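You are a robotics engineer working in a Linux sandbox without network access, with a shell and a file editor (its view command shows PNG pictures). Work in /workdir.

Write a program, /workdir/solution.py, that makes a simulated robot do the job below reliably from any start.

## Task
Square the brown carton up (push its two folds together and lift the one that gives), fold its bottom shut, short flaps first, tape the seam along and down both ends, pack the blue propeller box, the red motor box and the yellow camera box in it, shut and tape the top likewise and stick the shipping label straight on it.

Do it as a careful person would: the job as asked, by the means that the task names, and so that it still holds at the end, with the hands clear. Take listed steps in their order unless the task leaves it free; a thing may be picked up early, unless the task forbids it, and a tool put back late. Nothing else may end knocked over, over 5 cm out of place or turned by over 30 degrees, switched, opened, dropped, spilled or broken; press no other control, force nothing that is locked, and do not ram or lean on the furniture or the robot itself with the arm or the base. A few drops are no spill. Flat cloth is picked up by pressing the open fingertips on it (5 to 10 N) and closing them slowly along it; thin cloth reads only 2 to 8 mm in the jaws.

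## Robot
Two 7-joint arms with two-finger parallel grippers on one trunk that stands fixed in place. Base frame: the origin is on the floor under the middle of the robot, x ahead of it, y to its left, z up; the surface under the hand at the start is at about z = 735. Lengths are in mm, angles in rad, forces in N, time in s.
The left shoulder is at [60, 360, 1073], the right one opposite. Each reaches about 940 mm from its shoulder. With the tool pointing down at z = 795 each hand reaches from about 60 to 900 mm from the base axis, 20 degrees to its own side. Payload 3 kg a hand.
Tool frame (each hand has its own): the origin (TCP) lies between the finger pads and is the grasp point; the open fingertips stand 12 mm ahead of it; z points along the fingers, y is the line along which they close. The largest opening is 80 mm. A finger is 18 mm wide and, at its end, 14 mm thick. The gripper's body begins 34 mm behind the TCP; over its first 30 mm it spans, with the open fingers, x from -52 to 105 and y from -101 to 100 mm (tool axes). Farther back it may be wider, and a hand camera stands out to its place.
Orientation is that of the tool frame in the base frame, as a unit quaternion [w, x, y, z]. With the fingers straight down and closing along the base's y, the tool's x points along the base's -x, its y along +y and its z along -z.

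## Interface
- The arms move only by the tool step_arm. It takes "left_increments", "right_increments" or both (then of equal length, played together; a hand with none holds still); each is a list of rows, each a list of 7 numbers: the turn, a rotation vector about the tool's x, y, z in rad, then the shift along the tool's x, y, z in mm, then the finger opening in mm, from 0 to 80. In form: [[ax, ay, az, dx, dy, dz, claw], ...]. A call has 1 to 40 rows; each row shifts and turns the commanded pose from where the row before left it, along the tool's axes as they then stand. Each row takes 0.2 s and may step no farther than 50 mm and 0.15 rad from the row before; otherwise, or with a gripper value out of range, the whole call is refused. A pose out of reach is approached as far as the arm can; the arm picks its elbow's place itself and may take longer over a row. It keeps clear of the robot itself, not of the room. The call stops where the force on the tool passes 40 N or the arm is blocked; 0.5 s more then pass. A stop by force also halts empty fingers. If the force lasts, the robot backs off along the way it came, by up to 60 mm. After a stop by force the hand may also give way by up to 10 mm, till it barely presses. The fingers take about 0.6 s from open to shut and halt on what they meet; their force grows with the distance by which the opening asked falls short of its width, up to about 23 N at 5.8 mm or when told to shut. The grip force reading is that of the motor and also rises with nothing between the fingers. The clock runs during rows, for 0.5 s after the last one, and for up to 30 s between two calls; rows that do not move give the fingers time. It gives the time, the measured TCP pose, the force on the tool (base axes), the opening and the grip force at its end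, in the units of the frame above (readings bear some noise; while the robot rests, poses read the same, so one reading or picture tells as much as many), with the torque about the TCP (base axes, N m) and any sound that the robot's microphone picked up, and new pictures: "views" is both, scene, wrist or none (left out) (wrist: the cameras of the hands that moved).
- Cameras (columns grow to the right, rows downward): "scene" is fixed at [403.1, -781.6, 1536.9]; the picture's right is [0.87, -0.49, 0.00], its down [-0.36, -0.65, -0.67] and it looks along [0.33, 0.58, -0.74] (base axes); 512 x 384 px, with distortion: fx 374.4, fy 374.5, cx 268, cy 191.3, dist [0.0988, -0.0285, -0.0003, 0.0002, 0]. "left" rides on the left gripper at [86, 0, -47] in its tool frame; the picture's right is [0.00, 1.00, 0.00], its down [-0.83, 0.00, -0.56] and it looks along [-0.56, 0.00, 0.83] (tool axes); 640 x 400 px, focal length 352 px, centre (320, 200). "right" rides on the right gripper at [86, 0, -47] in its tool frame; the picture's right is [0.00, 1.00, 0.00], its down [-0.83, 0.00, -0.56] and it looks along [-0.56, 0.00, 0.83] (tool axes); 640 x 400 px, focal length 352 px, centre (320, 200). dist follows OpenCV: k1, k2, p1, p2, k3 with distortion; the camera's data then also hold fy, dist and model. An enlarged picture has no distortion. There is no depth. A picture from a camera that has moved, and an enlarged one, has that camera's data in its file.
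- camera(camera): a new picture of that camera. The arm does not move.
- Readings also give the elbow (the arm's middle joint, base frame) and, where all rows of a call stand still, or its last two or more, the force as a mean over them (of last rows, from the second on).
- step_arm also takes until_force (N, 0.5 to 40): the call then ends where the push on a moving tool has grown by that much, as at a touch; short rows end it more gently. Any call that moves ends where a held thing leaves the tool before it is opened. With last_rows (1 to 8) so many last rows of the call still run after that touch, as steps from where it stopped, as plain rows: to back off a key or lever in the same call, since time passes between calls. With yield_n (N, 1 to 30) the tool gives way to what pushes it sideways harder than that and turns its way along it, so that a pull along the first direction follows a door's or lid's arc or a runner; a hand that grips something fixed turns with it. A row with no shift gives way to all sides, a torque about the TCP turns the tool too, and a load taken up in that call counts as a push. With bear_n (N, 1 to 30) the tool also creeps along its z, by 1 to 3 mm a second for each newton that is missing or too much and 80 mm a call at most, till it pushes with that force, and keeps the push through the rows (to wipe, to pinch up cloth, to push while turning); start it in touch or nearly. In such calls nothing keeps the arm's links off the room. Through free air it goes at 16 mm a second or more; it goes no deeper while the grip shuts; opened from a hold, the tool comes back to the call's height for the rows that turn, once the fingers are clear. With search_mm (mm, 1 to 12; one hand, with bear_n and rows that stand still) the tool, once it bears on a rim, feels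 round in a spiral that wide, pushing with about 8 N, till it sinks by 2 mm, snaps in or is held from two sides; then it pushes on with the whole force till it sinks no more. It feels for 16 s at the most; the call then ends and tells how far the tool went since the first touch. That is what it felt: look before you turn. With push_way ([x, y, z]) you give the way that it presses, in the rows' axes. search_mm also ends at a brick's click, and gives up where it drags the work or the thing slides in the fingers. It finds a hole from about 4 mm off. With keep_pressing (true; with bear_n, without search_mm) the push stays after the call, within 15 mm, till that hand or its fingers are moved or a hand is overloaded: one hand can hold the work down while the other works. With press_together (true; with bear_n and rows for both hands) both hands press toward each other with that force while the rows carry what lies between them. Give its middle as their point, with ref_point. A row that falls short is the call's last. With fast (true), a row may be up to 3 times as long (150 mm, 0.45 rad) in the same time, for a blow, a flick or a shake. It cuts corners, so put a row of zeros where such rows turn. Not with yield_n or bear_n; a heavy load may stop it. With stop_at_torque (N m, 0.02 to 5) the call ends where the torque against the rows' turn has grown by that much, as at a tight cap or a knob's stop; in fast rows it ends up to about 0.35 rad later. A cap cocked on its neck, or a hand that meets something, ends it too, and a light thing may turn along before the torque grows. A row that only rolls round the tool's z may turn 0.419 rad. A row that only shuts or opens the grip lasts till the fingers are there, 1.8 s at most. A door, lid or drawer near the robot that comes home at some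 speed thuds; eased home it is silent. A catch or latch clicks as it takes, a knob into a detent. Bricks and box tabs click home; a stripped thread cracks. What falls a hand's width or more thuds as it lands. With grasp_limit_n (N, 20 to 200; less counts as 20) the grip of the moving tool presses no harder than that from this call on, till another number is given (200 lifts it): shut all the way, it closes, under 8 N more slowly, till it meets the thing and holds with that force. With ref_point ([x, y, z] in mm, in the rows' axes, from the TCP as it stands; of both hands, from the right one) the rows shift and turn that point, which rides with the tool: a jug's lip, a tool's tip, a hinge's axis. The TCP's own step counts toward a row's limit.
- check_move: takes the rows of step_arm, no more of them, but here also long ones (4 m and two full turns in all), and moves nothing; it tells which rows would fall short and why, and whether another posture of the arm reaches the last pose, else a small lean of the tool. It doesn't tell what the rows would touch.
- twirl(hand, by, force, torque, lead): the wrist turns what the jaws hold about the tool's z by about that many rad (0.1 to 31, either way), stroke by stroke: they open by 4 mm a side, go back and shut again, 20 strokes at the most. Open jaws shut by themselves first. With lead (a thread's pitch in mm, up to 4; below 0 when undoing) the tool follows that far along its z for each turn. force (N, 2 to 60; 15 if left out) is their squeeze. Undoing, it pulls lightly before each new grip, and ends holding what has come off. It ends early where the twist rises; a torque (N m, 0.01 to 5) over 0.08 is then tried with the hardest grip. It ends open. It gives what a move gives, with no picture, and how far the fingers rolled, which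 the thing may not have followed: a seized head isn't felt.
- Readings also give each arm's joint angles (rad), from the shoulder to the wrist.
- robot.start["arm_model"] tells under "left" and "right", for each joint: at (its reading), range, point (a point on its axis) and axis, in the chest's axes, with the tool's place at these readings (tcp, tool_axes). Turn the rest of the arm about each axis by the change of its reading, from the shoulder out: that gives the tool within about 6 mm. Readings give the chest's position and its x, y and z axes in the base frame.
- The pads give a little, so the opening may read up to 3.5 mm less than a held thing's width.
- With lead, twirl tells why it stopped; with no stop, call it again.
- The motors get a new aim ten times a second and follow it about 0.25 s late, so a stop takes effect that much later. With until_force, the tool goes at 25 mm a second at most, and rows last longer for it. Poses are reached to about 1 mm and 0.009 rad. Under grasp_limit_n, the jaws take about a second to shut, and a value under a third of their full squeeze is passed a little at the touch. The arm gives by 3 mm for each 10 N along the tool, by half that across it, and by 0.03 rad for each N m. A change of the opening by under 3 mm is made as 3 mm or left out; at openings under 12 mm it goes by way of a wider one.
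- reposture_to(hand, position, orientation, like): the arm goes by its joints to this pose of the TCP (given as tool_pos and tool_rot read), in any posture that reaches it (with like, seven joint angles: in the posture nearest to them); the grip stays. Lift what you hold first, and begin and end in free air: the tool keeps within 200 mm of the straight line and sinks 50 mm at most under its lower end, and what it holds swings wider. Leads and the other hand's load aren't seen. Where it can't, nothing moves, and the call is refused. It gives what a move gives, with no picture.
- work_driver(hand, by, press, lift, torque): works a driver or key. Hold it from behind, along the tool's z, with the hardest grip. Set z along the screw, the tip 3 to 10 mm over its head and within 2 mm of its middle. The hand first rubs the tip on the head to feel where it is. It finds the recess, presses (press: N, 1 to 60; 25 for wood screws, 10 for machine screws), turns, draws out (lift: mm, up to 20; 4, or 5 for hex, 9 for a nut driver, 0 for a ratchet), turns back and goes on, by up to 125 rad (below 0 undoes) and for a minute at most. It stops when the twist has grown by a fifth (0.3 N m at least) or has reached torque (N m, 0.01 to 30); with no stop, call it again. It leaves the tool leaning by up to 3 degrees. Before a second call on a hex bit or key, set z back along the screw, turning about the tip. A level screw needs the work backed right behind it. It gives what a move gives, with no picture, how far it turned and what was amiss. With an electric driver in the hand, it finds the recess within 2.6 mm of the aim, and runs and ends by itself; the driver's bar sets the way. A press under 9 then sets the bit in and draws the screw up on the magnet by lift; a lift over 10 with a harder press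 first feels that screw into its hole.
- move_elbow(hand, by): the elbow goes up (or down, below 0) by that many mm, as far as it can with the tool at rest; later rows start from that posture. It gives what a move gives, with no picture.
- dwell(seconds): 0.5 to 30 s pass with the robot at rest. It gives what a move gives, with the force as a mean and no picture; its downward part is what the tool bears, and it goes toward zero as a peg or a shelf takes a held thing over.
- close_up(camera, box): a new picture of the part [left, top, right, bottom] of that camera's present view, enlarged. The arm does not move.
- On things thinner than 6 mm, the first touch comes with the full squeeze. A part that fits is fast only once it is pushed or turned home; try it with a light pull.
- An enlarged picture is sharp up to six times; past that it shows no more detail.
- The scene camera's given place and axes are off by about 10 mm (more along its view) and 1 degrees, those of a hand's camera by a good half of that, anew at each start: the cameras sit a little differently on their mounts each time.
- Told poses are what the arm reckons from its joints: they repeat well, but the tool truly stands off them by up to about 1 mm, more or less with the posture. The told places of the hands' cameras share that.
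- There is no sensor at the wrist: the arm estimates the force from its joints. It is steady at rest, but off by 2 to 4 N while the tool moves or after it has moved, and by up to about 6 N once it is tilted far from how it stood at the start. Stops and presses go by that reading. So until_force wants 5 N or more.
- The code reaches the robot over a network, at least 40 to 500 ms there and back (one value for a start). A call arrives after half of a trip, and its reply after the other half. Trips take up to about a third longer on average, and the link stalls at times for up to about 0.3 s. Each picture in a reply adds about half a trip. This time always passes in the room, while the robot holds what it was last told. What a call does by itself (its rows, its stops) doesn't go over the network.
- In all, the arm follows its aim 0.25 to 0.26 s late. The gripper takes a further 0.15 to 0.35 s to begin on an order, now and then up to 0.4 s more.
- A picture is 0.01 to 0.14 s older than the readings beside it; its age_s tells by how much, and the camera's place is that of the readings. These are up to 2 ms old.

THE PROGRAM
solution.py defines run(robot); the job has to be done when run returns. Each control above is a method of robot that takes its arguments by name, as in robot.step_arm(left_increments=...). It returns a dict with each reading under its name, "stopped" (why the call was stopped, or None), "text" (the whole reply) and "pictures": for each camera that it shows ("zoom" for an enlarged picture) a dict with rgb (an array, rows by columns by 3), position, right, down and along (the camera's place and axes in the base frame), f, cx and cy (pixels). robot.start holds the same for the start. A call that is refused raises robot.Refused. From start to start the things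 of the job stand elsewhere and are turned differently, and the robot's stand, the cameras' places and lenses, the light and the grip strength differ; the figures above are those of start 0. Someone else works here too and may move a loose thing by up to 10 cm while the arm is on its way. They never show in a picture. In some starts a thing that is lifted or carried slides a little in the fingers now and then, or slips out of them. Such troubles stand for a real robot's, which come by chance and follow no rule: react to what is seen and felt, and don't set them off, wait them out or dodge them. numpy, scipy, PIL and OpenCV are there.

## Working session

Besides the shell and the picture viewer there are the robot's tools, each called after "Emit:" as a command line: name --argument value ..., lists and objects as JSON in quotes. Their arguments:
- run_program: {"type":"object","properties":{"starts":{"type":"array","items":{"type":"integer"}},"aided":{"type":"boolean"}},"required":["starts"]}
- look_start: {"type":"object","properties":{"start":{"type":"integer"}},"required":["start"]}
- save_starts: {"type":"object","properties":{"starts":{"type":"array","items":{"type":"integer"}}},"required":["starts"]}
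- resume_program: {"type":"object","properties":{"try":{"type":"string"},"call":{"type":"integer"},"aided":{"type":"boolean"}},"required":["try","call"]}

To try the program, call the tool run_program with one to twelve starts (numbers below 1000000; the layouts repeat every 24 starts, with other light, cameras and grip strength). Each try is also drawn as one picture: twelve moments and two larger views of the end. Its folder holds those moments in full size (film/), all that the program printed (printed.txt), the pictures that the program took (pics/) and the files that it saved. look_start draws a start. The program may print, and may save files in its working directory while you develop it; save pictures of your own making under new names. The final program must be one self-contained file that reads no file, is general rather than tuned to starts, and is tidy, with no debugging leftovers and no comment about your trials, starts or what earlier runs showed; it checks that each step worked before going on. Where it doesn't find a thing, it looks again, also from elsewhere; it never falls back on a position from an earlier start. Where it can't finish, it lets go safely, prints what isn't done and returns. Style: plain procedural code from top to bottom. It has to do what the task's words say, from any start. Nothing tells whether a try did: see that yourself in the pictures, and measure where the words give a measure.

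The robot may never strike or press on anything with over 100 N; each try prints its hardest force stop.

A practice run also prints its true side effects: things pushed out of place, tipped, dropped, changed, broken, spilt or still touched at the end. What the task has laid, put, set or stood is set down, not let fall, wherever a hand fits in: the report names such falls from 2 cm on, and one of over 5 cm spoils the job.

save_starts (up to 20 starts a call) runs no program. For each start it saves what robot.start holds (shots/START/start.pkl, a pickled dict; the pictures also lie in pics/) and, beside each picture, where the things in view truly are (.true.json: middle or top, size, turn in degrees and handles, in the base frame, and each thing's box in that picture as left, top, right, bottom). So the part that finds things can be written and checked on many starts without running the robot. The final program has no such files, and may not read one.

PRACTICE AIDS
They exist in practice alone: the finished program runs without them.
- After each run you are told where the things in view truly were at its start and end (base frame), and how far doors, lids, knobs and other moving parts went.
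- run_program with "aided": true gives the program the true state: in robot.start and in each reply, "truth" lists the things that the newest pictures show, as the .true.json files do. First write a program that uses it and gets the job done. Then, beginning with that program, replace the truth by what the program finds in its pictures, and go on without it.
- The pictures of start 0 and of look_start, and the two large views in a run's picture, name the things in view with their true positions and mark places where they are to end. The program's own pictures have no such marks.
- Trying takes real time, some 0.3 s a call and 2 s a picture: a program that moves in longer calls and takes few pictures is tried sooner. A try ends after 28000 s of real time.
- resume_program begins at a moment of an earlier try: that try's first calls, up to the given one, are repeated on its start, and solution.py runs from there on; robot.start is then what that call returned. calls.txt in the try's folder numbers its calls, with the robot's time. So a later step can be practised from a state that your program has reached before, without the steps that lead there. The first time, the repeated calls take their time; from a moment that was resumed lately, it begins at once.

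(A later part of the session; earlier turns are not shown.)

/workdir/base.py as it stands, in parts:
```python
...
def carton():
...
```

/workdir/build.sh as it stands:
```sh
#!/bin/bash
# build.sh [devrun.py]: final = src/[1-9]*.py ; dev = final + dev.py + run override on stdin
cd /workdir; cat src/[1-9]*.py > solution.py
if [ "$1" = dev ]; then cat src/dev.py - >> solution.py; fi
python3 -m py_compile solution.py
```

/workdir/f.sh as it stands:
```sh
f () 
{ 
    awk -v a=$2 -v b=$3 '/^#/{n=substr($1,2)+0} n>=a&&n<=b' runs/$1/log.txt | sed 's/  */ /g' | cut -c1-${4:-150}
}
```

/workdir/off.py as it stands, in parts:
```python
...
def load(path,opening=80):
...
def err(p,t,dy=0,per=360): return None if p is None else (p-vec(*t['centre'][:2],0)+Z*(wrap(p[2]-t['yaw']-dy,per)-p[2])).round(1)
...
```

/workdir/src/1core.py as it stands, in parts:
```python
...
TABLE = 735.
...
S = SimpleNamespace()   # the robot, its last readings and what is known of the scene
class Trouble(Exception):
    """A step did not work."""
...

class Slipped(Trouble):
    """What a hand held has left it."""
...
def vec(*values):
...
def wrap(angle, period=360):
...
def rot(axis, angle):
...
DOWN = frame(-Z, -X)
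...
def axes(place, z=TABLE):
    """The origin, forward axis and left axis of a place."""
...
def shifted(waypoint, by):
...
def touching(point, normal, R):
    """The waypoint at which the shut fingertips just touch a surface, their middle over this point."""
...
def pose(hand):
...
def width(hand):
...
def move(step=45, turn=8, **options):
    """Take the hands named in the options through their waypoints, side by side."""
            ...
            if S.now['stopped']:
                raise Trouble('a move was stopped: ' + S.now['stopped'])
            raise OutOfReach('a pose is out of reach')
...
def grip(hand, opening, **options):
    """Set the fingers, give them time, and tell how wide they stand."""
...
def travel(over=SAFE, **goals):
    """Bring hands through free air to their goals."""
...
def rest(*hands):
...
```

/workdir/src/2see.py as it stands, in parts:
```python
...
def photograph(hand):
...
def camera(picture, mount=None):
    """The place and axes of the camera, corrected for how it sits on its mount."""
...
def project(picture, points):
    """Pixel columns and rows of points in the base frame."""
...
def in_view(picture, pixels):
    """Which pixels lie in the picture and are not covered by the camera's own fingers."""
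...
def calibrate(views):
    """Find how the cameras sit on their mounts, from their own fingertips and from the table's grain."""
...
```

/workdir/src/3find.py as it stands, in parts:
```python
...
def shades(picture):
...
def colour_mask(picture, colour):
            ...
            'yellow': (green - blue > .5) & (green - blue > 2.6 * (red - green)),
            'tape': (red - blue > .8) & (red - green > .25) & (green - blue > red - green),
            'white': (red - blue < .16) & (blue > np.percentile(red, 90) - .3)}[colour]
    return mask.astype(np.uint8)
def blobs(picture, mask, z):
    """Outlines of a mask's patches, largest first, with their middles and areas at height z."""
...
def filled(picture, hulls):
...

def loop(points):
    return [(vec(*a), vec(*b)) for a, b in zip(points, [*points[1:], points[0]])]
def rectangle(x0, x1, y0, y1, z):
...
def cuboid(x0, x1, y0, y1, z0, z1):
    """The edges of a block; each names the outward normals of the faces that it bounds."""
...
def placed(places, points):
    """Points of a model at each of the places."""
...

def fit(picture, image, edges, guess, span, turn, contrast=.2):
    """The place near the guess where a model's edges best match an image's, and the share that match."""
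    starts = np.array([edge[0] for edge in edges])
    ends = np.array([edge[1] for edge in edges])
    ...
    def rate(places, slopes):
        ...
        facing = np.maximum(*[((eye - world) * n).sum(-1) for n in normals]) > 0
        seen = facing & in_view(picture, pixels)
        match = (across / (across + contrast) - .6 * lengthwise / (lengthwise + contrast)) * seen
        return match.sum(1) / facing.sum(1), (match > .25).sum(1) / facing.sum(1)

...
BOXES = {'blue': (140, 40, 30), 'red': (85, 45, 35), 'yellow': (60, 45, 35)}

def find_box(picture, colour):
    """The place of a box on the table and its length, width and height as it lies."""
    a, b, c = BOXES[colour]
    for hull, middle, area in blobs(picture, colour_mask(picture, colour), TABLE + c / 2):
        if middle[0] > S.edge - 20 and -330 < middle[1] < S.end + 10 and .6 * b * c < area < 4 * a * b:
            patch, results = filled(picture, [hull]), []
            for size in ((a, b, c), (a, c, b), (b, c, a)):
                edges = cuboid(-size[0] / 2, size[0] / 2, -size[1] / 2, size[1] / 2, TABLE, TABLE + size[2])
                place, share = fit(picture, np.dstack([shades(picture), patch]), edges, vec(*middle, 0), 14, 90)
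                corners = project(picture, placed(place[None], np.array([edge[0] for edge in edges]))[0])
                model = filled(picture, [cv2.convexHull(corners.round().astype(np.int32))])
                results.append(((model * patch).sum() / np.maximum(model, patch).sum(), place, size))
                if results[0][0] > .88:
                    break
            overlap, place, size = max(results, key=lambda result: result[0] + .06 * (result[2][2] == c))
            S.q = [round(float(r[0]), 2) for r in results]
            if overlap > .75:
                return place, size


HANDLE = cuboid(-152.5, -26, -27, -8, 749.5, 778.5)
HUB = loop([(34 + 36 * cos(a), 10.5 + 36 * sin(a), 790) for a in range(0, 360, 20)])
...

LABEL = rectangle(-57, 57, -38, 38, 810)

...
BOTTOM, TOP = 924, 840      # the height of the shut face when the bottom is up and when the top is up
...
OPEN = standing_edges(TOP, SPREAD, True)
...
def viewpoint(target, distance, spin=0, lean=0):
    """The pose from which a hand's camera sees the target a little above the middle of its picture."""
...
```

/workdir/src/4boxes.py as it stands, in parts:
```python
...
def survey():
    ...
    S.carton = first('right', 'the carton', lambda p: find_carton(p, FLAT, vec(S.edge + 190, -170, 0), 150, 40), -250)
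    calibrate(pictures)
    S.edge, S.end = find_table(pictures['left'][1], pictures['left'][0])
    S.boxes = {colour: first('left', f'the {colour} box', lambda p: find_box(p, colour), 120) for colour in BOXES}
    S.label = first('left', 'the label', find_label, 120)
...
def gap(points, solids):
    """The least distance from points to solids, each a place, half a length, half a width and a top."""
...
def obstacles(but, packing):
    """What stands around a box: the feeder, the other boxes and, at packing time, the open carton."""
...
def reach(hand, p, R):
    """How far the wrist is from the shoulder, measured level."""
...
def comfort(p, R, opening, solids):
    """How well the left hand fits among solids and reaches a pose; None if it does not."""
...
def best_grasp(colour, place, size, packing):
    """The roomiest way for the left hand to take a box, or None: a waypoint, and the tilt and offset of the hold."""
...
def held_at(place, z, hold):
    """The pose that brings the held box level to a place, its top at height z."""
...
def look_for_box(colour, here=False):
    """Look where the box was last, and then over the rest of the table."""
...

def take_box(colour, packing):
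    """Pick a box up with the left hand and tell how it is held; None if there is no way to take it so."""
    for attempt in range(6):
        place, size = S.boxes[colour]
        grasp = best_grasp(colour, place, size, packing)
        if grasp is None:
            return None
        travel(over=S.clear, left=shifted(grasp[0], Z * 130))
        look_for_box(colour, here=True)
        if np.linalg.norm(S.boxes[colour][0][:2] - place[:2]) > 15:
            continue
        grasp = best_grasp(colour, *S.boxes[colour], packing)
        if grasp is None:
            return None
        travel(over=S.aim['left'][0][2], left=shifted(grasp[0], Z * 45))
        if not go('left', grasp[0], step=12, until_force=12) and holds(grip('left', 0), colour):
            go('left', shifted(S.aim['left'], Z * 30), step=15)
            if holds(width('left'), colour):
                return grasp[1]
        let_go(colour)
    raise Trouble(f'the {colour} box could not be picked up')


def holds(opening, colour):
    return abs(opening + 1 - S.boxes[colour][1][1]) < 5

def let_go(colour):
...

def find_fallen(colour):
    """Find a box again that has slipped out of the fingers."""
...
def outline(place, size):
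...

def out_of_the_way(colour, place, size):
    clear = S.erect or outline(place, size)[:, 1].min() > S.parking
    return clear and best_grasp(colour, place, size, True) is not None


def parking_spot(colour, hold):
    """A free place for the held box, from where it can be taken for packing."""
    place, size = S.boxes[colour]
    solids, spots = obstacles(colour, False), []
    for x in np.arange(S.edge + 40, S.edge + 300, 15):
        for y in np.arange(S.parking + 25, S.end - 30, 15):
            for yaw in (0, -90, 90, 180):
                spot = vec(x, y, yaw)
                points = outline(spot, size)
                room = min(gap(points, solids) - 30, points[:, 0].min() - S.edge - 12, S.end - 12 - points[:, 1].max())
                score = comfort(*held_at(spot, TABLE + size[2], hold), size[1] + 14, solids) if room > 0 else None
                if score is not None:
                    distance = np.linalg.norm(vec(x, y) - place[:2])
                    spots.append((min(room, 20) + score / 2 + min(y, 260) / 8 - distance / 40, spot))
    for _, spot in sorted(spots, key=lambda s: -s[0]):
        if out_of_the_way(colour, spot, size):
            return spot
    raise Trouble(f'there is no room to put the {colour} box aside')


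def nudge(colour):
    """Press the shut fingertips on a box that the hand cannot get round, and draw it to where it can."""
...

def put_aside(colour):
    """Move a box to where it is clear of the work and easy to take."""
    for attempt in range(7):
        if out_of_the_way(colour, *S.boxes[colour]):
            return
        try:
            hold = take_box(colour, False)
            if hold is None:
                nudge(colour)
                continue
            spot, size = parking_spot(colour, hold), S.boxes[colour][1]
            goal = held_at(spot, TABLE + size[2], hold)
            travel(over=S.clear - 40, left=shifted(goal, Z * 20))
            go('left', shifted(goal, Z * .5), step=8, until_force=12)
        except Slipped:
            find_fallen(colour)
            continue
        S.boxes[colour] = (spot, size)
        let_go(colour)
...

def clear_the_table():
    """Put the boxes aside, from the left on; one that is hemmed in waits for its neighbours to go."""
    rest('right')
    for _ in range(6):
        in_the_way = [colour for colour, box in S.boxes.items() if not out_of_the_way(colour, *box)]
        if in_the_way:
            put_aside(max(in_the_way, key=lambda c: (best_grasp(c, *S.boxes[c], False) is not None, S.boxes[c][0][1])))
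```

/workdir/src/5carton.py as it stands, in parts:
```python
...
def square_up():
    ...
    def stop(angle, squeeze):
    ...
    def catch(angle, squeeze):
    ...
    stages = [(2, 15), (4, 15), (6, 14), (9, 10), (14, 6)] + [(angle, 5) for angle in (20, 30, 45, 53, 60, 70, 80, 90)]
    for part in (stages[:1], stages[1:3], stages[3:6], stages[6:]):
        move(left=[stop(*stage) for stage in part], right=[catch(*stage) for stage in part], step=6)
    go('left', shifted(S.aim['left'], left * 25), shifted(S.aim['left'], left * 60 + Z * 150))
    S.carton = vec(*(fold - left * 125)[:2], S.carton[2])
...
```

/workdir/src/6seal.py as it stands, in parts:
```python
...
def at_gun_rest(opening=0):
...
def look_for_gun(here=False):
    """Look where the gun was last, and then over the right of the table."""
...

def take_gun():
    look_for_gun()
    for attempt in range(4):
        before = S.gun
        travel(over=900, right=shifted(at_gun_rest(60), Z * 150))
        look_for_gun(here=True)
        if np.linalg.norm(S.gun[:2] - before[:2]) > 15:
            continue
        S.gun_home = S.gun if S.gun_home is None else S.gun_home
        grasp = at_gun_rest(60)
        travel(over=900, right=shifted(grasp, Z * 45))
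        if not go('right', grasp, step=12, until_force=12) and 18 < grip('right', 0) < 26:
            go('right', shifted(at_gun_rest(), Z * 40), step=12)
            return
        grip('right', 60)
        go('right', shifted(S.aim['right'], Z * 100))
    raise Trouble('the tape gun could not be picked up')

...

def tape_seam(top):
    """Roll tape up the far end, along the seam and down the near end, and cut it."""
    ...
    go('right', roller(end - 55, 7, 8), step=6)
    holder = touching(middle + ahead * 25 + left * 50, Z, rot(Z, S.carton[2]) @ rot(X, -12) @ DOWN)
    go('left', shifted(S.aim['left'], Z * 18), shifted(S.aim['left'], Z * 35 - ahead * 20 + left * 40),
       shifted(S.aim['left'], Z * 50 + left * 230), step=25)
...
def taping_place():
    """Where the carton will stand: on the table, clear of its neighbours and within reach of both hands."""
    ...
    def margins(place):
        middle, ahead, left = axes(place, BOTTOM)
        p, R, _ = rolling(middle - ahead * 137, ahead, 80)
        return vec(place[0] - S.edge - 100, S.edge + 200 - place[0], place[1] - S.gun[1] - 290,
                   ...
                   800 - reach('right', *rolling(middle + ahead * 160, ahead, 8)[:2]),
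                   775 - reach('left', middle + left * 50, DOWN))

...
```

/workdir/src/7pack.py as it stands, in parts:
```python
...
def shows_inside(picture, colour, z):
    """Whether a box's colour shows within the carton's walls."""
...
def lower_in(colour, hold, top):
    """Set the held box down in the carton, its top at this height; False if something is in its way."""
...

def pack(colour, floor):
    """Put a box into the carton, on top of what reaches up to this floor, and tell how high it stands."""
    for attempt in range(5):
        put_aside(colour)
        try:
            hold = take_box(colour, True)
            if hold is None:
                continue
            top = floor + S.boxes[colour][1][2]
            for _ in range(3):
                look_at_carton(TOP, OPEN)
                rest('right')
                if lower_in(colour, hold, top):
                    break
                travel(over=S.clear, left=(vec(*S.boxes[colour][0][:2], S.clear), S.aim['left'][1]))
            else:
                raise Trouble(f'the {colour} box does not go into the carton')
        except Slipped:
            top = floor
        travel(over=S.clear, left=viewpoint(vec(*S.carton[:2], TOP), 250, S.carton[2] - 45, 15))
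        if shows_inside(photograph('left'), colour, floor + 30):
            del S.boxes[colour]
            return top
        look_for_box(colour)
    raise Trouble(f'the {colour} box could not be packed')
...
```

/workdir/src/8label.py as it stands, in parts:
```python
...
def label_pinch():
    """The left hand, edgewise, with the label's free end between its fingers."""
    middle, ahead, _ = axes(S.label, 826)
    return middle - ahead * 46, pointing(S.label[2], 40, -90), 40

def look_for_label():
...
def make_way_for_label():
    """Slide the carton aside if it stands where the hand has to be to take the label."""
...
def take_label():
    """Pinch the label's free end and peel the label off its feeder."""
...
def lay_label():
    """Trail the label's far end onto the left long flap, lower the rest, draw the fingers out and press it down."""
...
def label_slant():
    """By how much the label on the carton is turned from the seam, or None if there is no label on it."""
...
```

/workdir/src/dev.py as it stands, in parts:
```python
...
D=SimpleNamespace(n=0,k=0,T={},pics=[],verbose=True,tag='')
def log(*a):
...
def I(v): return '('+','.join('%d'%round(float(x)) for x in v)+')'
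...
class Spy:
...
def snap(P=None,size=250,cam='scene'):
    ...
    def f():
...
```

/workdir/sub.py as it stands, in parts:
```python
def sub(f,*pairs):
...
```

View /workdir/v/a.png

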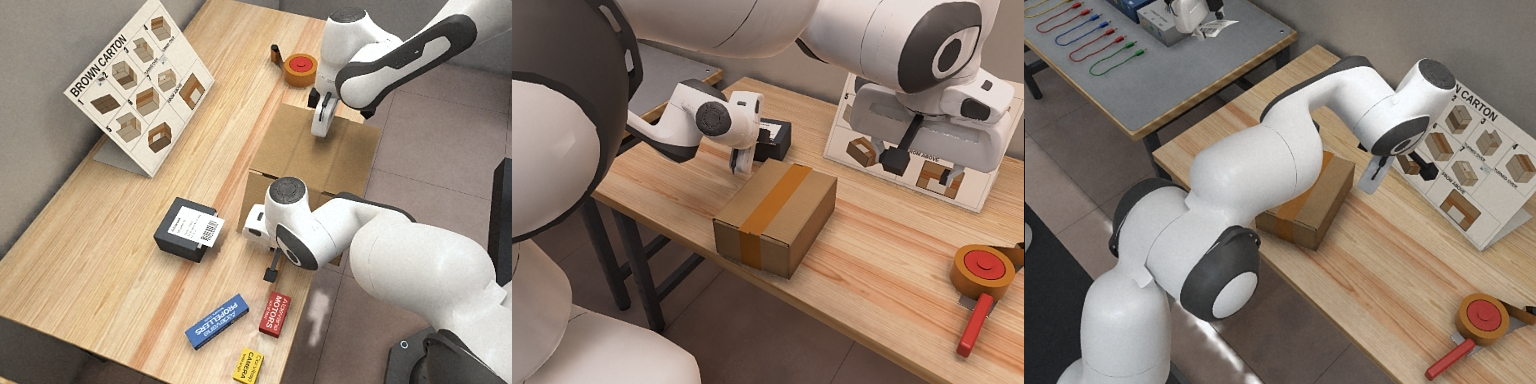

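```bash
cd /workdir && . f.sh; f 083_start0 196 246 120 | grep -v '^#.* r(' | grep -v 'e(-*[01],-*[01],-*[01]) F(-*[0-3],-*[0-3],-*[0-3])'; for r in 083_start0 083_start4 083_start18 084_start3; do grep -B3 -A4 'g24 $' runs/$r/log.txt | tail -12 | sed 's/  */ /g' | cut -c1-60 | tr '\n' ' '; echo; done
```

```text
#199 l(609,228,779) e(1,-1,17) F(1,0,2) g60 stopped in row 4 (left hand): the force on the tool changed by as much as wa
#215 l(635,-110,767) e(2,0,2) F(2,0,5) g41 
#216 l(635,-110,767) e(2,0,2) F(0,1,1) g53 
#217 l(634,-109,792) e(0,0,-2) F(0,-1,-3) g53 
#218 l(633,-109,853) e(0,1,-2) F(1,0,-2) g53 
#219 l(633,-108,983) e(0,1,-2) F(3,0,-1) g53 
#227 l(705,161,796) e(0,0,-2) F(1,-1,-4) g45 
#232 l(637,-101,830) e(1,0,30) F(0,0,-3) g45 stopped in row 19 (left hand): the force on the tool changed by as much as 
#233 l(636,-99,985) e(0,2,0) F(2,0,-3) g45 
#234 l(727,162,982) e(0,2,-3) F(1,0,-2) g45 
#240 l(639,-96,806) e(0,0,6) F(0,0,0) g45 stopped in row 21 (left hand): the force on the tool changed by as much as was
```

```bash
cd /workdir && python3 - <<'E'
from sub import *
sub('1core.py',('''class Slipped(Trouble):''','''class Blocked(Trouble):
    """A move ran into something."""


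class Slipped(Trouble):'''),("raise Trouble('a move was stopped: ' + S.now['stopped'])","raise Blocked('a hand ran into something')"))
sub('3find.py',("            'tape': (red - blue > .8) & (red - green > .25) & (green - blue > red - green),\n",""),
('''def fit(picture, image, edges, guess, span, turn, contrast=.2):
    """The place near the guess where a model's edges best match an image's, and the share that match."""
''','''def fit(picture, image, edges, guess, span, turn, contrast=.2, unseen=0):
    """The place near the guess where a model's edges best match an image's, and the share that match.

    An edge out of view is rated 'unseen', on a scale from 0 for no match to 1 for a perfect one.
    '''+'"""\n'),
('''        seen = facing & in_view(picture, pixels)
        match = (across / (across + contrast) - .6 * lengthwise / (lengthwise + contrast)) * seen
''','''        match = across / (across + contrast) - .6 * lengthwise / (lengthwise + contrast)
        match = np.where(in_view(picture, pixels), match, unseen) * facing
'''),
('''def loop(points):''','''def overlap(picture, patch, place, *parts):
    """How well a patch of the picture agrees with the outline of a model's parts at a place, from 0 to 1."""
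    corners = [project(picture, placed(place[None], np.array([edge[0] for edge in part]))[0]) for part in parts]
    model = filled(picture, [cv2.convexHull(c.round().astype(np.int32)) for c in corners])
    seen = in_view(picture, np.dstack(np.indices(patch.shape)[::-1]))
    return (model * patch)[seen].sum() / (np.maximum(model, patch)[seen].sum() + 1)


def loop(points):'''))
redef('3find.py','find_box','''
def find_box(picture, colour):
    """The place of a box on the table and its length, width and height as it lies."""
    a, b, c = BOXES[colour]
    for hull, middle, area in blobs(picture, colour_mask(picture, colour), TABLE + c / 2):
        if middle[0] > S.edge - 20 and -330 < middle[1] < S.end + 10 and .6 * b * c < area < 4 * a * b:
            patch, results = filled(picture, [hull]), []
            image, span = np.dstack([shades(picture), patch]), 14 if in_view(picture, hull).all() else 14 + a / 4
            for size in ((a, b, c), (a, c, b), (b, c, a)):
                edges = cuboid(-size[0] / 2, size[0] / 2, -size[1] / 2, size[1] / 2, TABLE, TABLE + size[2])
                place = fit(picture, image, edges, vec(*middle, 0), span, 90, unseen=.3)[0]
                results.append((overlap(picture, patch, place, edges), place, size))
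                if results[0][0] > .88:
                    break
            agreement, place, size = max(results, key=lambda result: result[0] + .06 * (result[2][2] == c))
            S.q = [round(float(r[0]), 2) for r in results]
            if agreement > .75:
                return place, size
''')
sub('4boxes.py',("    calibrate(pictures)\n","    for _ in range(2):      # the second round finds more of the grain\n        calibrate(pictures)\n"))
E
cat > t1.py <<'E'
from off import *
E=[]
for run in sorted(glob.glob('runs/084_*'))+['runs/083_start18','runs/083_start0']:
    P,T,st=load(run); vars(S).update(st); o=[]
    for p in P:
        if p['hand']!='left' or p['n']<10 or (p['n']>60 and p['position'][2]>1000): continue
        for c,nm in(('blue','blue propeller box'),('red','red motor box'),('yellow','yellow camera box')):
            t=p['truth'].get(nm)
            if t and t['centre'][2]<753 and np.linalg.norm(vec(*t['centre'][:2])-p['position'][:2])<190:
                t0=time.time(); f=find_box(p,c); e=f and err(f[0],t,0,180); E.append(time.time()-t0)
                if f is None or np.abs(e).max()>3 or f[1]!=BOXES[c]: o.append((p['n'],c,e,f and f[1],S.q))
    print(run,o)
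print(len(E),np.mean(E),np.max(E))
E
python3 t1.py
```

```text
runs/084_start1 [(28, 'yellow', None, None, [0.99])]
runs/084_start11 [(25, 'blue', None, None, [0.98])]
runs/084_start12 [(35, 'blue', None, None, [0.98]), (47, 'blue', array([49.3, 50.5, 90. ]), (140, 40, 30), [0.96]), (47, 'red', None, None, [0.96]), (199, 'red', None, None, [0.99])]
runs/084_start15 [(38, 'yellow', None, None, [0.98])]
runs/084_start2 [(33, 'blue', None, None, [0.63, 0.63, 0.72]), (33, 'red', None, None, [0.63, 0.63, 0.72]), (44, 'blue', array([6.6, 2.2, 0.7]), (140, 40, 30), [0.92])]
runs/084_start3 [(13, 'blue', None, None, [np.float64(1.0)]), (24, 'blue', None, None, [0.97]), (26, 'blue', None, None, [0.97]), (26, 'yellow', None, None, [0.98]), (36, 'yellow', None, None, [0.98])]
runs/084_start5 [(31, 'yellow', None, None, [0.99]), (33, 'yellow', None, None, [0.99]), (35, 'yellow', None, None, [0.98]), (37, 'yellow', None, None, [0.99]), (39, 'yellow', None, None, [0.99]), (41, 'yellow', None, None, [0.98])]
runs/084_start7 [(43, 'yellow', None, None, [0.98])]
runs/083_start18 [(37, 'blue', array([-3.4, -0.1, -0.4]), (140, 40, 30), [0.96]), (39, 'blue', array([-3.9, -0.2, -0.4]), (140, 40, 30), [0.96]), (50, 'blue', array([ 0.2,  3.1, -0.1]), (140, 40, 30), [0.95])]
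runs/083_start0 [(13, 'blue', None, None, [np.float64(0.990909090909091)]), (48, 'blue', None, None, [0.97])]
144 2.1715059296952353 7.170001029968262
```

```bash
cd /workdir && python3 - <<'E'
from sub import *
sub('3find.py',("""        if middle[0] > S.edge - 20 and -330 < middle[1] < S.end + 10 and .6 * b * c < area < 4 * a * b:
            patch, results = filled(picture, [hull]), []
            image, span = np.dstack([shades(picture), patch]), 14 if in_view(picture, hull).all() else 14 + a / 4
""","""        whole = in_view(picture, hull).all()
        if middle[0] > S.edge - 20 and -330 < middle[1] < S.end + 10 and .6 * b * (c if whole else a) < area < 4 * a * b:
            patch, results = filled(picture, [hull]), []
            image, span = np.dstack([shades(picture), patch]), 14 if whole else 14 + a / 4
"""),
('''LABEL = rectangle(''','''def confirm_gun(picture):
    """The place of the tape gun if it still lies about where it was seen, from close by."""
    parts = [blob[0] for blob in blobs(picture, colour_mask(picture, 'red'), 780) if blob[2] > 300]
    patch = filled(picture, parts)
    place = fit(picture, patch, HANDLE + HUB, S.gun, 10, 4, unseen=.3)[0]
    S.q = overlap(picture, patch, place, HANDLE, HUB)
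    return S.q > .7 and np.linalg.norm(place[:2] - S.gun[:2]) < 9


LABEL = rectangle('''))
sub('3find.py',('"""The place of the tape gun if it still lies about where it was seen, from close by."""','"""Whether a picture from close by shows the tape gun where it was seen before."""'))
redef('4boxes.py','take_box','''
def take_box(colour, packing):
    """Pick a box up with the left hand and tell how it is held; None if there is no way to take it so."""
    for attempt in range(6):
        place, size = S.boxes[colour]
        grasp = best_grasp(colour, place, size, packing)
        if grasp is None:
            return None
        travel(over=S.clear, left=shifted(grasp[0], Z * 50))
        look_for_box(colour, here=True)
        if np.abs(outline(*S.boxes[colour])[:, None] - outline(place, size)).sum(2).min(1).max() > 18:
            continue
        grasp = best_grasp(colour, *S.boxes[colour], packing)
        if grasp is None:
            return None
        above = shifted(grasp[0], Z * 40)
        near = np.linalg.norm(above[0] - S.aim['left'][0]) < 25 and np.trace(above[1].T @ S.aim['left'][1]) > 2.95
        travel(over=0 if near else S.clear, left=above)
        if not go('left', grasp[0], step=12, until_force=12) and holds(grip('left', 0), colour):
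            go('left', shifted(S.aim['left'], Z * 30), step=15)
            if holds(width('left'), colour):
                return grasp[1]
        let_go(colour)
    raise Trouble(f'the {colour} box could not be picked up')
''')
sub('4boxes.py',("if np.abs(outline(*S.boxes[colour])[:, None] - outline(place, size)).sum(2).min(1).max() > 18:","if np.linalg.norm(S.boxes[colour][0][:2] - place[:2]) > 15:"),
('''def find_fallen(colour):''','''def set_down(colour, spot, hold):
    """Stand the held box on the table and see where it has come to lie."""
    size = S.boxes[colour][1]
    goal = held_at(spot, TABLE + size[2], hold)
    travel(over=S.clear, left=shifted(goal, Z * 60))
    go('left', shifted(goal, Z * .5), step=8, until_force=12)
    S.boxes[colour] = (spot, size)
    let_go(colour)
    look_for_box(colour, here=True)


def find_fallen(colour):'''),
('''def out_of_the_way(colour, place, size):
    clear = S.erect or outline(place, size)[:, 1].min() > S.parking
    return clear and best_grasp(colour, place, size, True) is not None
''','''def clear_of_the_work(place, size):
    return outline(place, size)[:, 1].min() > S.parking


def out_of_the_way(colour, place, size):
    return (S.erect or clear_of_the_work(place, size)) and best_grasp(colour, place, size, True) is not None
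'''))
redef('4boxes.py','parking_spot','''
def parking_spot(colour, hold):
    """A free place for the held box; if there is a choice, one from where it can be taken for packing."""
    place, size = S.boxes[colour]
    solids, spots = obstacles(colour, False), []
    for x in np.arange(S.edge + 35, S.edge + 300, 15):
        for y in np.arange(S.parking + 25, S.end - 30, 15):
            for yaw in (0, -90, 90, 180):
                spot = vec(x, y, yaw)
                points = outline(spot, size)
                room = min(gap(points, solids) - 30, points[:, 0].min() - S.edge - 12, S.end - 12 - points[:, 1].max())
                free = room > -20 and points[:, 0].min() > S.edge + 8 and points[:, 1].max() < S.end - 8
                score = comfort(*held_at(spot, TABLE + size[2], hold), size[1] + 14, solids) if free else None
                if score is not None and clear_of_the_work(spot, size):
                    distance = np.linalg.norm(vec(x, y) - place[:2])
                    spots.append((min(room, 20) + min(room, 0) + score / 2 + min(y, 260) / 8 - distance / 40, spot))
    spots = [spot for _, spot in sorted(spots, key=lambda s: -s[0])] + [place]
    return next((spot for spot in spots if out_of_the_way(colour, spot, size)), spots[0])
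''')
redef('4boxes.py','put_aside','''
def put_aside(colour):
    """Move a box to where it is clear of the work and easy to take."""
    for attempt in range(7):
        if out_of_the_way(colour, *S.boxes[colour]):
            return
        try:
            hold = take_box(colour, False)
            if hold is None:
                nudge(colour)
                continue
            set_down(colour, parking_spot(colour, hold), hold)
            if clear_of_the_work(*S.boxes[colour]):
                return
        except Slipped:
            find_fallen(colour)
    raise Trouble(f'the {colour} box could not be put aside')
''')
redef('4boxes.py','clear_the_table','''
def clear_the_table():
    """Put the boxes aside, from the left on; one that is hemmed in waits for its neighbours to go."""
    rest('right')
    done = []
    while waiting := [c for c, box in S.boxes.items() if c not in done and not out_of_the_way(c, *box)]:
        done.append(max(waiting, key=lambda c: (best_grasp(c, *S.boxes[c], False) is not None, S.boxes[c][0][1])))
        put_aside(done[-1])
''')
redef('7pack.py','pack','''
def pack(colour, floor):
    """Put a box into the carton, on top of what reaches up to this floor, and tell how high it stands."""
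    for attempt in range(6):
        put_aside(colour)
        try:
            hold = take_box(colour, True)
            top = floor + S.boxes[colour][1][2]
            if hold is None:
                continue
            look_at_carton(TOP, OPEN)
            rest('right')
            if not lower_in(colour, hold, top):
                set_down(colour, S.boxes[colour][0], hold)
                continue
        except Slipped:
            top = floor + BOXES[colour][2]
        travel(over=S.clear, left=viewpoint(vec(*S.carton[:2], TOP), 250, S.carton[2] - 45, 15))
        if shows_inside(photograph('left'), colour, floor + 30):
            del S.boxes[colour]
            return top
        look_for_box(colour)
    raise Trouble(f'the {colour} box could not be packed')
''')
sub('6seal.py',("""        before = S.gun
        travel(over=900, right=shifted(at_gun_rest(60), Z * 150))
        look_for_gun(here=True)
        if np.linalg.norm(S.gun[:2] - before[:2]) > 15:
            continue
        S.gun_home = S.gun if S.gun_home is None else S.gun_home
        grasp = at_gun_rest(60)
        travel(over=900, right=shifted(grasp, Z * 45))
        if not go('right', grasp, step=12, until_force=12) and 18 < grip('right', 0) < 26:
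            go('right', shifted(at_gun_rest(), Z * 40), step=12)
            return
        grip('right', 60)
        go('right', shifted(S.aim['right'], Z * 100))
""","""        look_for_gun()
        grasp = at_gun_rest(80)
        travel(over=900, right=shifted(grasp, Z * 75))
        if not confirm_gun(photograph('right')):
            continue
        S.gun_home = S.gun if S.gun_home is None else S.gun_home
        go('right', shifted(at_gun_rest(60), Z * 40))
        if not go('right', at_gun_rest(60), step=12, until_force=12) and 18 < grip('right', 0) < 26:
            go('right', shifted(at_gun_rest(), Z * 40), step=12)
            return
        grip('right', 60)
        go('right', shifted(S.aim['right'], Z * 100))
"""),("""def take_gun():
    look_for_gun()
""","""def take_gun():
"""),("""        grasp = at_gun_rest(80)
        travel(over=900, right=shifted(grasp, Z * 75))
""","""        travel(over=900, right=shifted(at_gun_rest(80), Z * 75))
"""),
("""    holder = touching(middle + ahead * 25 + left * 50, Z, rot(Z, S.carton[2]) @ rot(X, -12) @ DOWN)
""","""    holder = steadying(S.carton, top)
"""),
('''def tape_seam(top):''','''def steadying(place, top):
    """The left hand's open fingertips on the shut carton, beside the seam and clear of the gun at the near end."""
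    middle, ahead, left = axes(place, top)
    return *touching(middle + ahead * 30 + left * 34, Z, rot(Z, place[2] - 90) @ rot(Y, -14) @ DOWN)[:2], 80


def tape_seam(top):'''),
("775 - reach('left', middle + left * 50, DOWN))","770 - reach('left', *steadying(place, BOTTOM)[:2]))"),
("        middle, ahead, left = axes(place, BOTTOM)\n","        middle, ahead, _ = axes(place, BOTTOM)\n"))
sub('5carton.py',("""    for part in (stages[:1], stages[1:3], stages[3:6], stages[6:]):
        move(left=[stop(*stage) for stage in part], right=[catch(*stage) for stage in part], step=6)
""","""    for part in (stages[:1], stages[1:3], stages[3:6], stages[6:]):
        move(left=[stop(*stage) for stage in part], right=[catch(*stage) for stage in part], step=6)
"""))
E
cat >> src/dev.py <<'E'
_cg=confirm_gun
def confirm_gun(p):
    r=_cg(p); log('   confirm',r,'%.2f'%S.q); return r
def lab():
    r=S.robot.r.camera(camera='left'); D.n+=1; t={x['name']:x for x in r['truth']}.get('shipping label')
    if not t:
        r=S.robot.r.camera(camera='scene'); D.n+=1; t={x['name']:x for x in r['truth']}.get('shipping label')
    m,a,l=axes(S.carton,TOP)
    log('      label',t and (I((vec(*t['centre'])-m)@rot(Z,S.carton[2])),round(wrap(t['yaw']+90-S.carton[2])),t['tilt'],t['size'],t['foot_top_z'],'hand',I((vec(*t['centre'])-pose('left')[0])@pose('left')[1])))
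E
python3 - <<'E'
exec(open('/workdir/off.py').read())
import pickle
for run in sorted(glob.glob('/workdir/runs/08[34]_*')):
    P,T,st=load(run); vars(S).update(st); old=S.standing; print(run[14:],old,taping_place(),S.edge,end=' | ')
E
./build.sh dev <<'E'
def run(robot):
    def lab_steps():
        rest('right'); look_for_label(); make_way_for_label(); rest('right'); lab()
        take_label(); lab()
        global go
        old=go
        def g(hand,*ws,**o):
            for w in ws:
                old(hand,w,**o)
                if hand=='left': lab()
        go=g
        lay_label(); go=old; sn(); log(label_slant())
    stages(robot,[lab_steps],'/workdir/runs/084_start7/mark_tape_top.pkl')
E
```

```text
083_start0 [ 634. -150.   16.] [ 634. -150.   16.] 510.20000000000005 | 083_start1 [ 670. -140.    8.] [ 670. -140.    8.] 559.5 | 083_start15 [ 670. -160.    8.] [ 670. -160.    8.] 561.2 | 083_start18 [ 634. -150.   16.] [ 634. -150.   16.] 510.20000000000005 | 083_start2 [ 598. -130.   24.] [ 598. -130.   24.] 459.9 | 083_start3 [688. -90.   0.] [688. -90.   0.] 559.9 | 083_start4 [ 634. -140.   16.] [ 634. -140.   16.] 512.0 | 083_start5 [ 634. -150.   16.] [ 634. -150.   16.] 508.29999999999995 | 084_start1 [ 670. -140.    8.] [ 670. -140.    8.] 559.6 | 084_start11 [ 670. -140.    8.] [ 670. -140.    8.] 558.6 | 084_start12 [ 586. -170.   24.] [ 586. -170.   24.] 458.70000000000005 | 084_start15 [ 664. -160.    8.] [ 664. -160.    8.] 559.8 | 084_start2 [ 598. -130.   24.] [ 598. -130.   24.] 460.79999999999995 | 084_start3 [688. -90.   0.] [688. -90.   0.] 558.1 | 084_start5 [ 634. -140.   16.] [ 634. -150.   16.] 508.79999999999995 | 084_start7 [ 634. -150.   16.] [ 634. -150.   16.] 508.6 | 
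```

Emit:
resume_program --try "084_start7" --call 370 --aided true

```text
start 7: the program ran to its end; ended at 941 s after 19 calls; force stops 0; side effects: none; picture: runs/085_start7/film.png
truly, at the start (base frame, mm): brown carton middle [761.0, -243.0, 737.0], turned -94.0 degrees; blue propeller box middle [628.0, 91.0, 750.0], turned 17.0 degrees; brown carton inside top [716.0, -239.0, 823.0], turned -94.0 degrees; red motor box middle [591.0, -53.0, 752.0], turned -67.0 degrees; yellow camera box middle [647.0, 246.0, 752.0], turned -56.0 degrees; shipping label middle [820.0, 94.0, 810.0], turned -98.0 degrees; brown carton front bottom flap middle [667.0, -235.0, 737.0], turned to 0.0 degrees (shut 90.0, open 0.0); brown carton left bottom flap middle [674.0, -201.0, 744.0], turned to 0.0 degrees (shut 90.0, open 0.0); brown carton back bottom flap middle [654.0, -405.0, 747.0], turned to 0.0 degrees (shut 90.0, open 0.0); brown carton right bottom flap middle [655.0, -440.0, 740.0], turned to -0.0 degrees (shut 90.0, open 0.0); brown carton left wall middle [763.0, -208.0, 744.0], turned to 2.0 degrees (shut 90.0, open 0.0); brown carton back wall middle [748.0, -412.0, 747.0], turned to 178.0 degrees (shut 90.0, open 0.0); label feeder middle [846.0, 90.0, 772.0], turned -98.0 degrees
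truly, at the end (base frame, mm): brown carton middle [543.0, -75.0, 787.0], turned 172.0 degrees; red motor box middle [564.0, 165.0, 752.0], turned -90.0 degrees; shipping label middle [820.0, 94.0, 810.0], turned -98.0 degrees; brown carton back top flap middle [555.0, 64.0, 865.0], turned to 51.6 degrees (shut 90.0, open 0.0); brown carton left top flap middle [629.0, -1.0, 834.0], turned to 90.0 degrees (shut 90.0, open 0.0); brown carton front top flap middle [547.0, -42.0, 865.0], turned to 51.3 degrees (shut 90.0, open 0.0); brown carton left wall middle [672.0, -5.0, 787.0], turned to 87.7 degrees (shut 90.0, open 0.0); brown carton back wall middle [560.0, 98.0, 787.0], turned to 92.3 degrees (shut 90.0, open 0.0); brown carton right top flap middle [474.0, 24.0, 833.0], turned to 91.5 degrees (shut 90.0, open 0.0); label feeder middle [846.0, 90.0, 772.0], turned -98.0 degrees; brown carton right wall middle [431.0, 28.0, 787.0], turned to 87.7 degrees (shut 90.0, open 0.0)
truly, parts that move: brown carton front bottom flap turns from 90 (shut) to 0 (open) degrees: 0 at the start, 0 to 90.3 on the way, 90 at the end; brown carton left bottom flap turns from 90 (shut) to 0 (open) degrees: 0 at the start, 0 to 172 on the way, 89.7 at the end; brown carton back bottom flap turns from 90 (shut) to 0 (open) degrees: 0 at the start, -2.7 to 90.3 on the way, 90 at the end; brown carton right bottom flap turns from 90 (shut) to 0 (open) degrees: -0 at the start, -0 to 167.1 on the way, 89.7 at the end; brown carton left wall turns from 90 (shut) to 0 (open) degrees: 2 at the start, 2 to 92.2 on the way, 87.7 at the end; brown carton back wall turns from 90 (shut) to 0 (open) degrees: 178 at the start, 87.8 to 178 on the way, 92.3 at the end; brown carton back top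 flap turns from 90 (shut) to 0 (open) degrees: 0 at the start, -94.9 to 90.4 on the way, 51.6 at the end; brown carton front top flap turns from 90 (shut) to 0 (open) degrees: 0 at the start, -95.9 to 90.3 on the way, 51.3 at the end
```

```bash
cd /workdir && python3 - <<'E'
from sub import *
sub('8label.py',("""    middle, ahead, _ = axes(S.label, 826)
    return middle - ahead * 46, pointing""","""    middle, ahead, _ = axes(S.label, 828)
    return middle - ahead * 48.5, pointing"""))
E
cat >> src/dev.py <<'E'
def flat_label(fn=None):
    global TOP,go
    TOP=749; S.carton=vec(*placed(S.carton[None],vec(0,-170,0)[None])[0,0,:2],S.carton[2]); S.clear=950
    rest('right'); look_for_label(); lab()
    take_label(); lab()
    old=go
    def g(hand,*ws,**o):
        for w in ws:
            old(hand,w,**o)
            if hand=='left': lab()
    go=g
    lay_label(); go=old; lab(); snap(vec(*S.carton[:2],800),200)
E
./build.sh dev <<'E'
def run(robot):
    stages(robot,['survey','clear_the_table','drag_carton','flat_label'])
E
```

```text
(no output)
```

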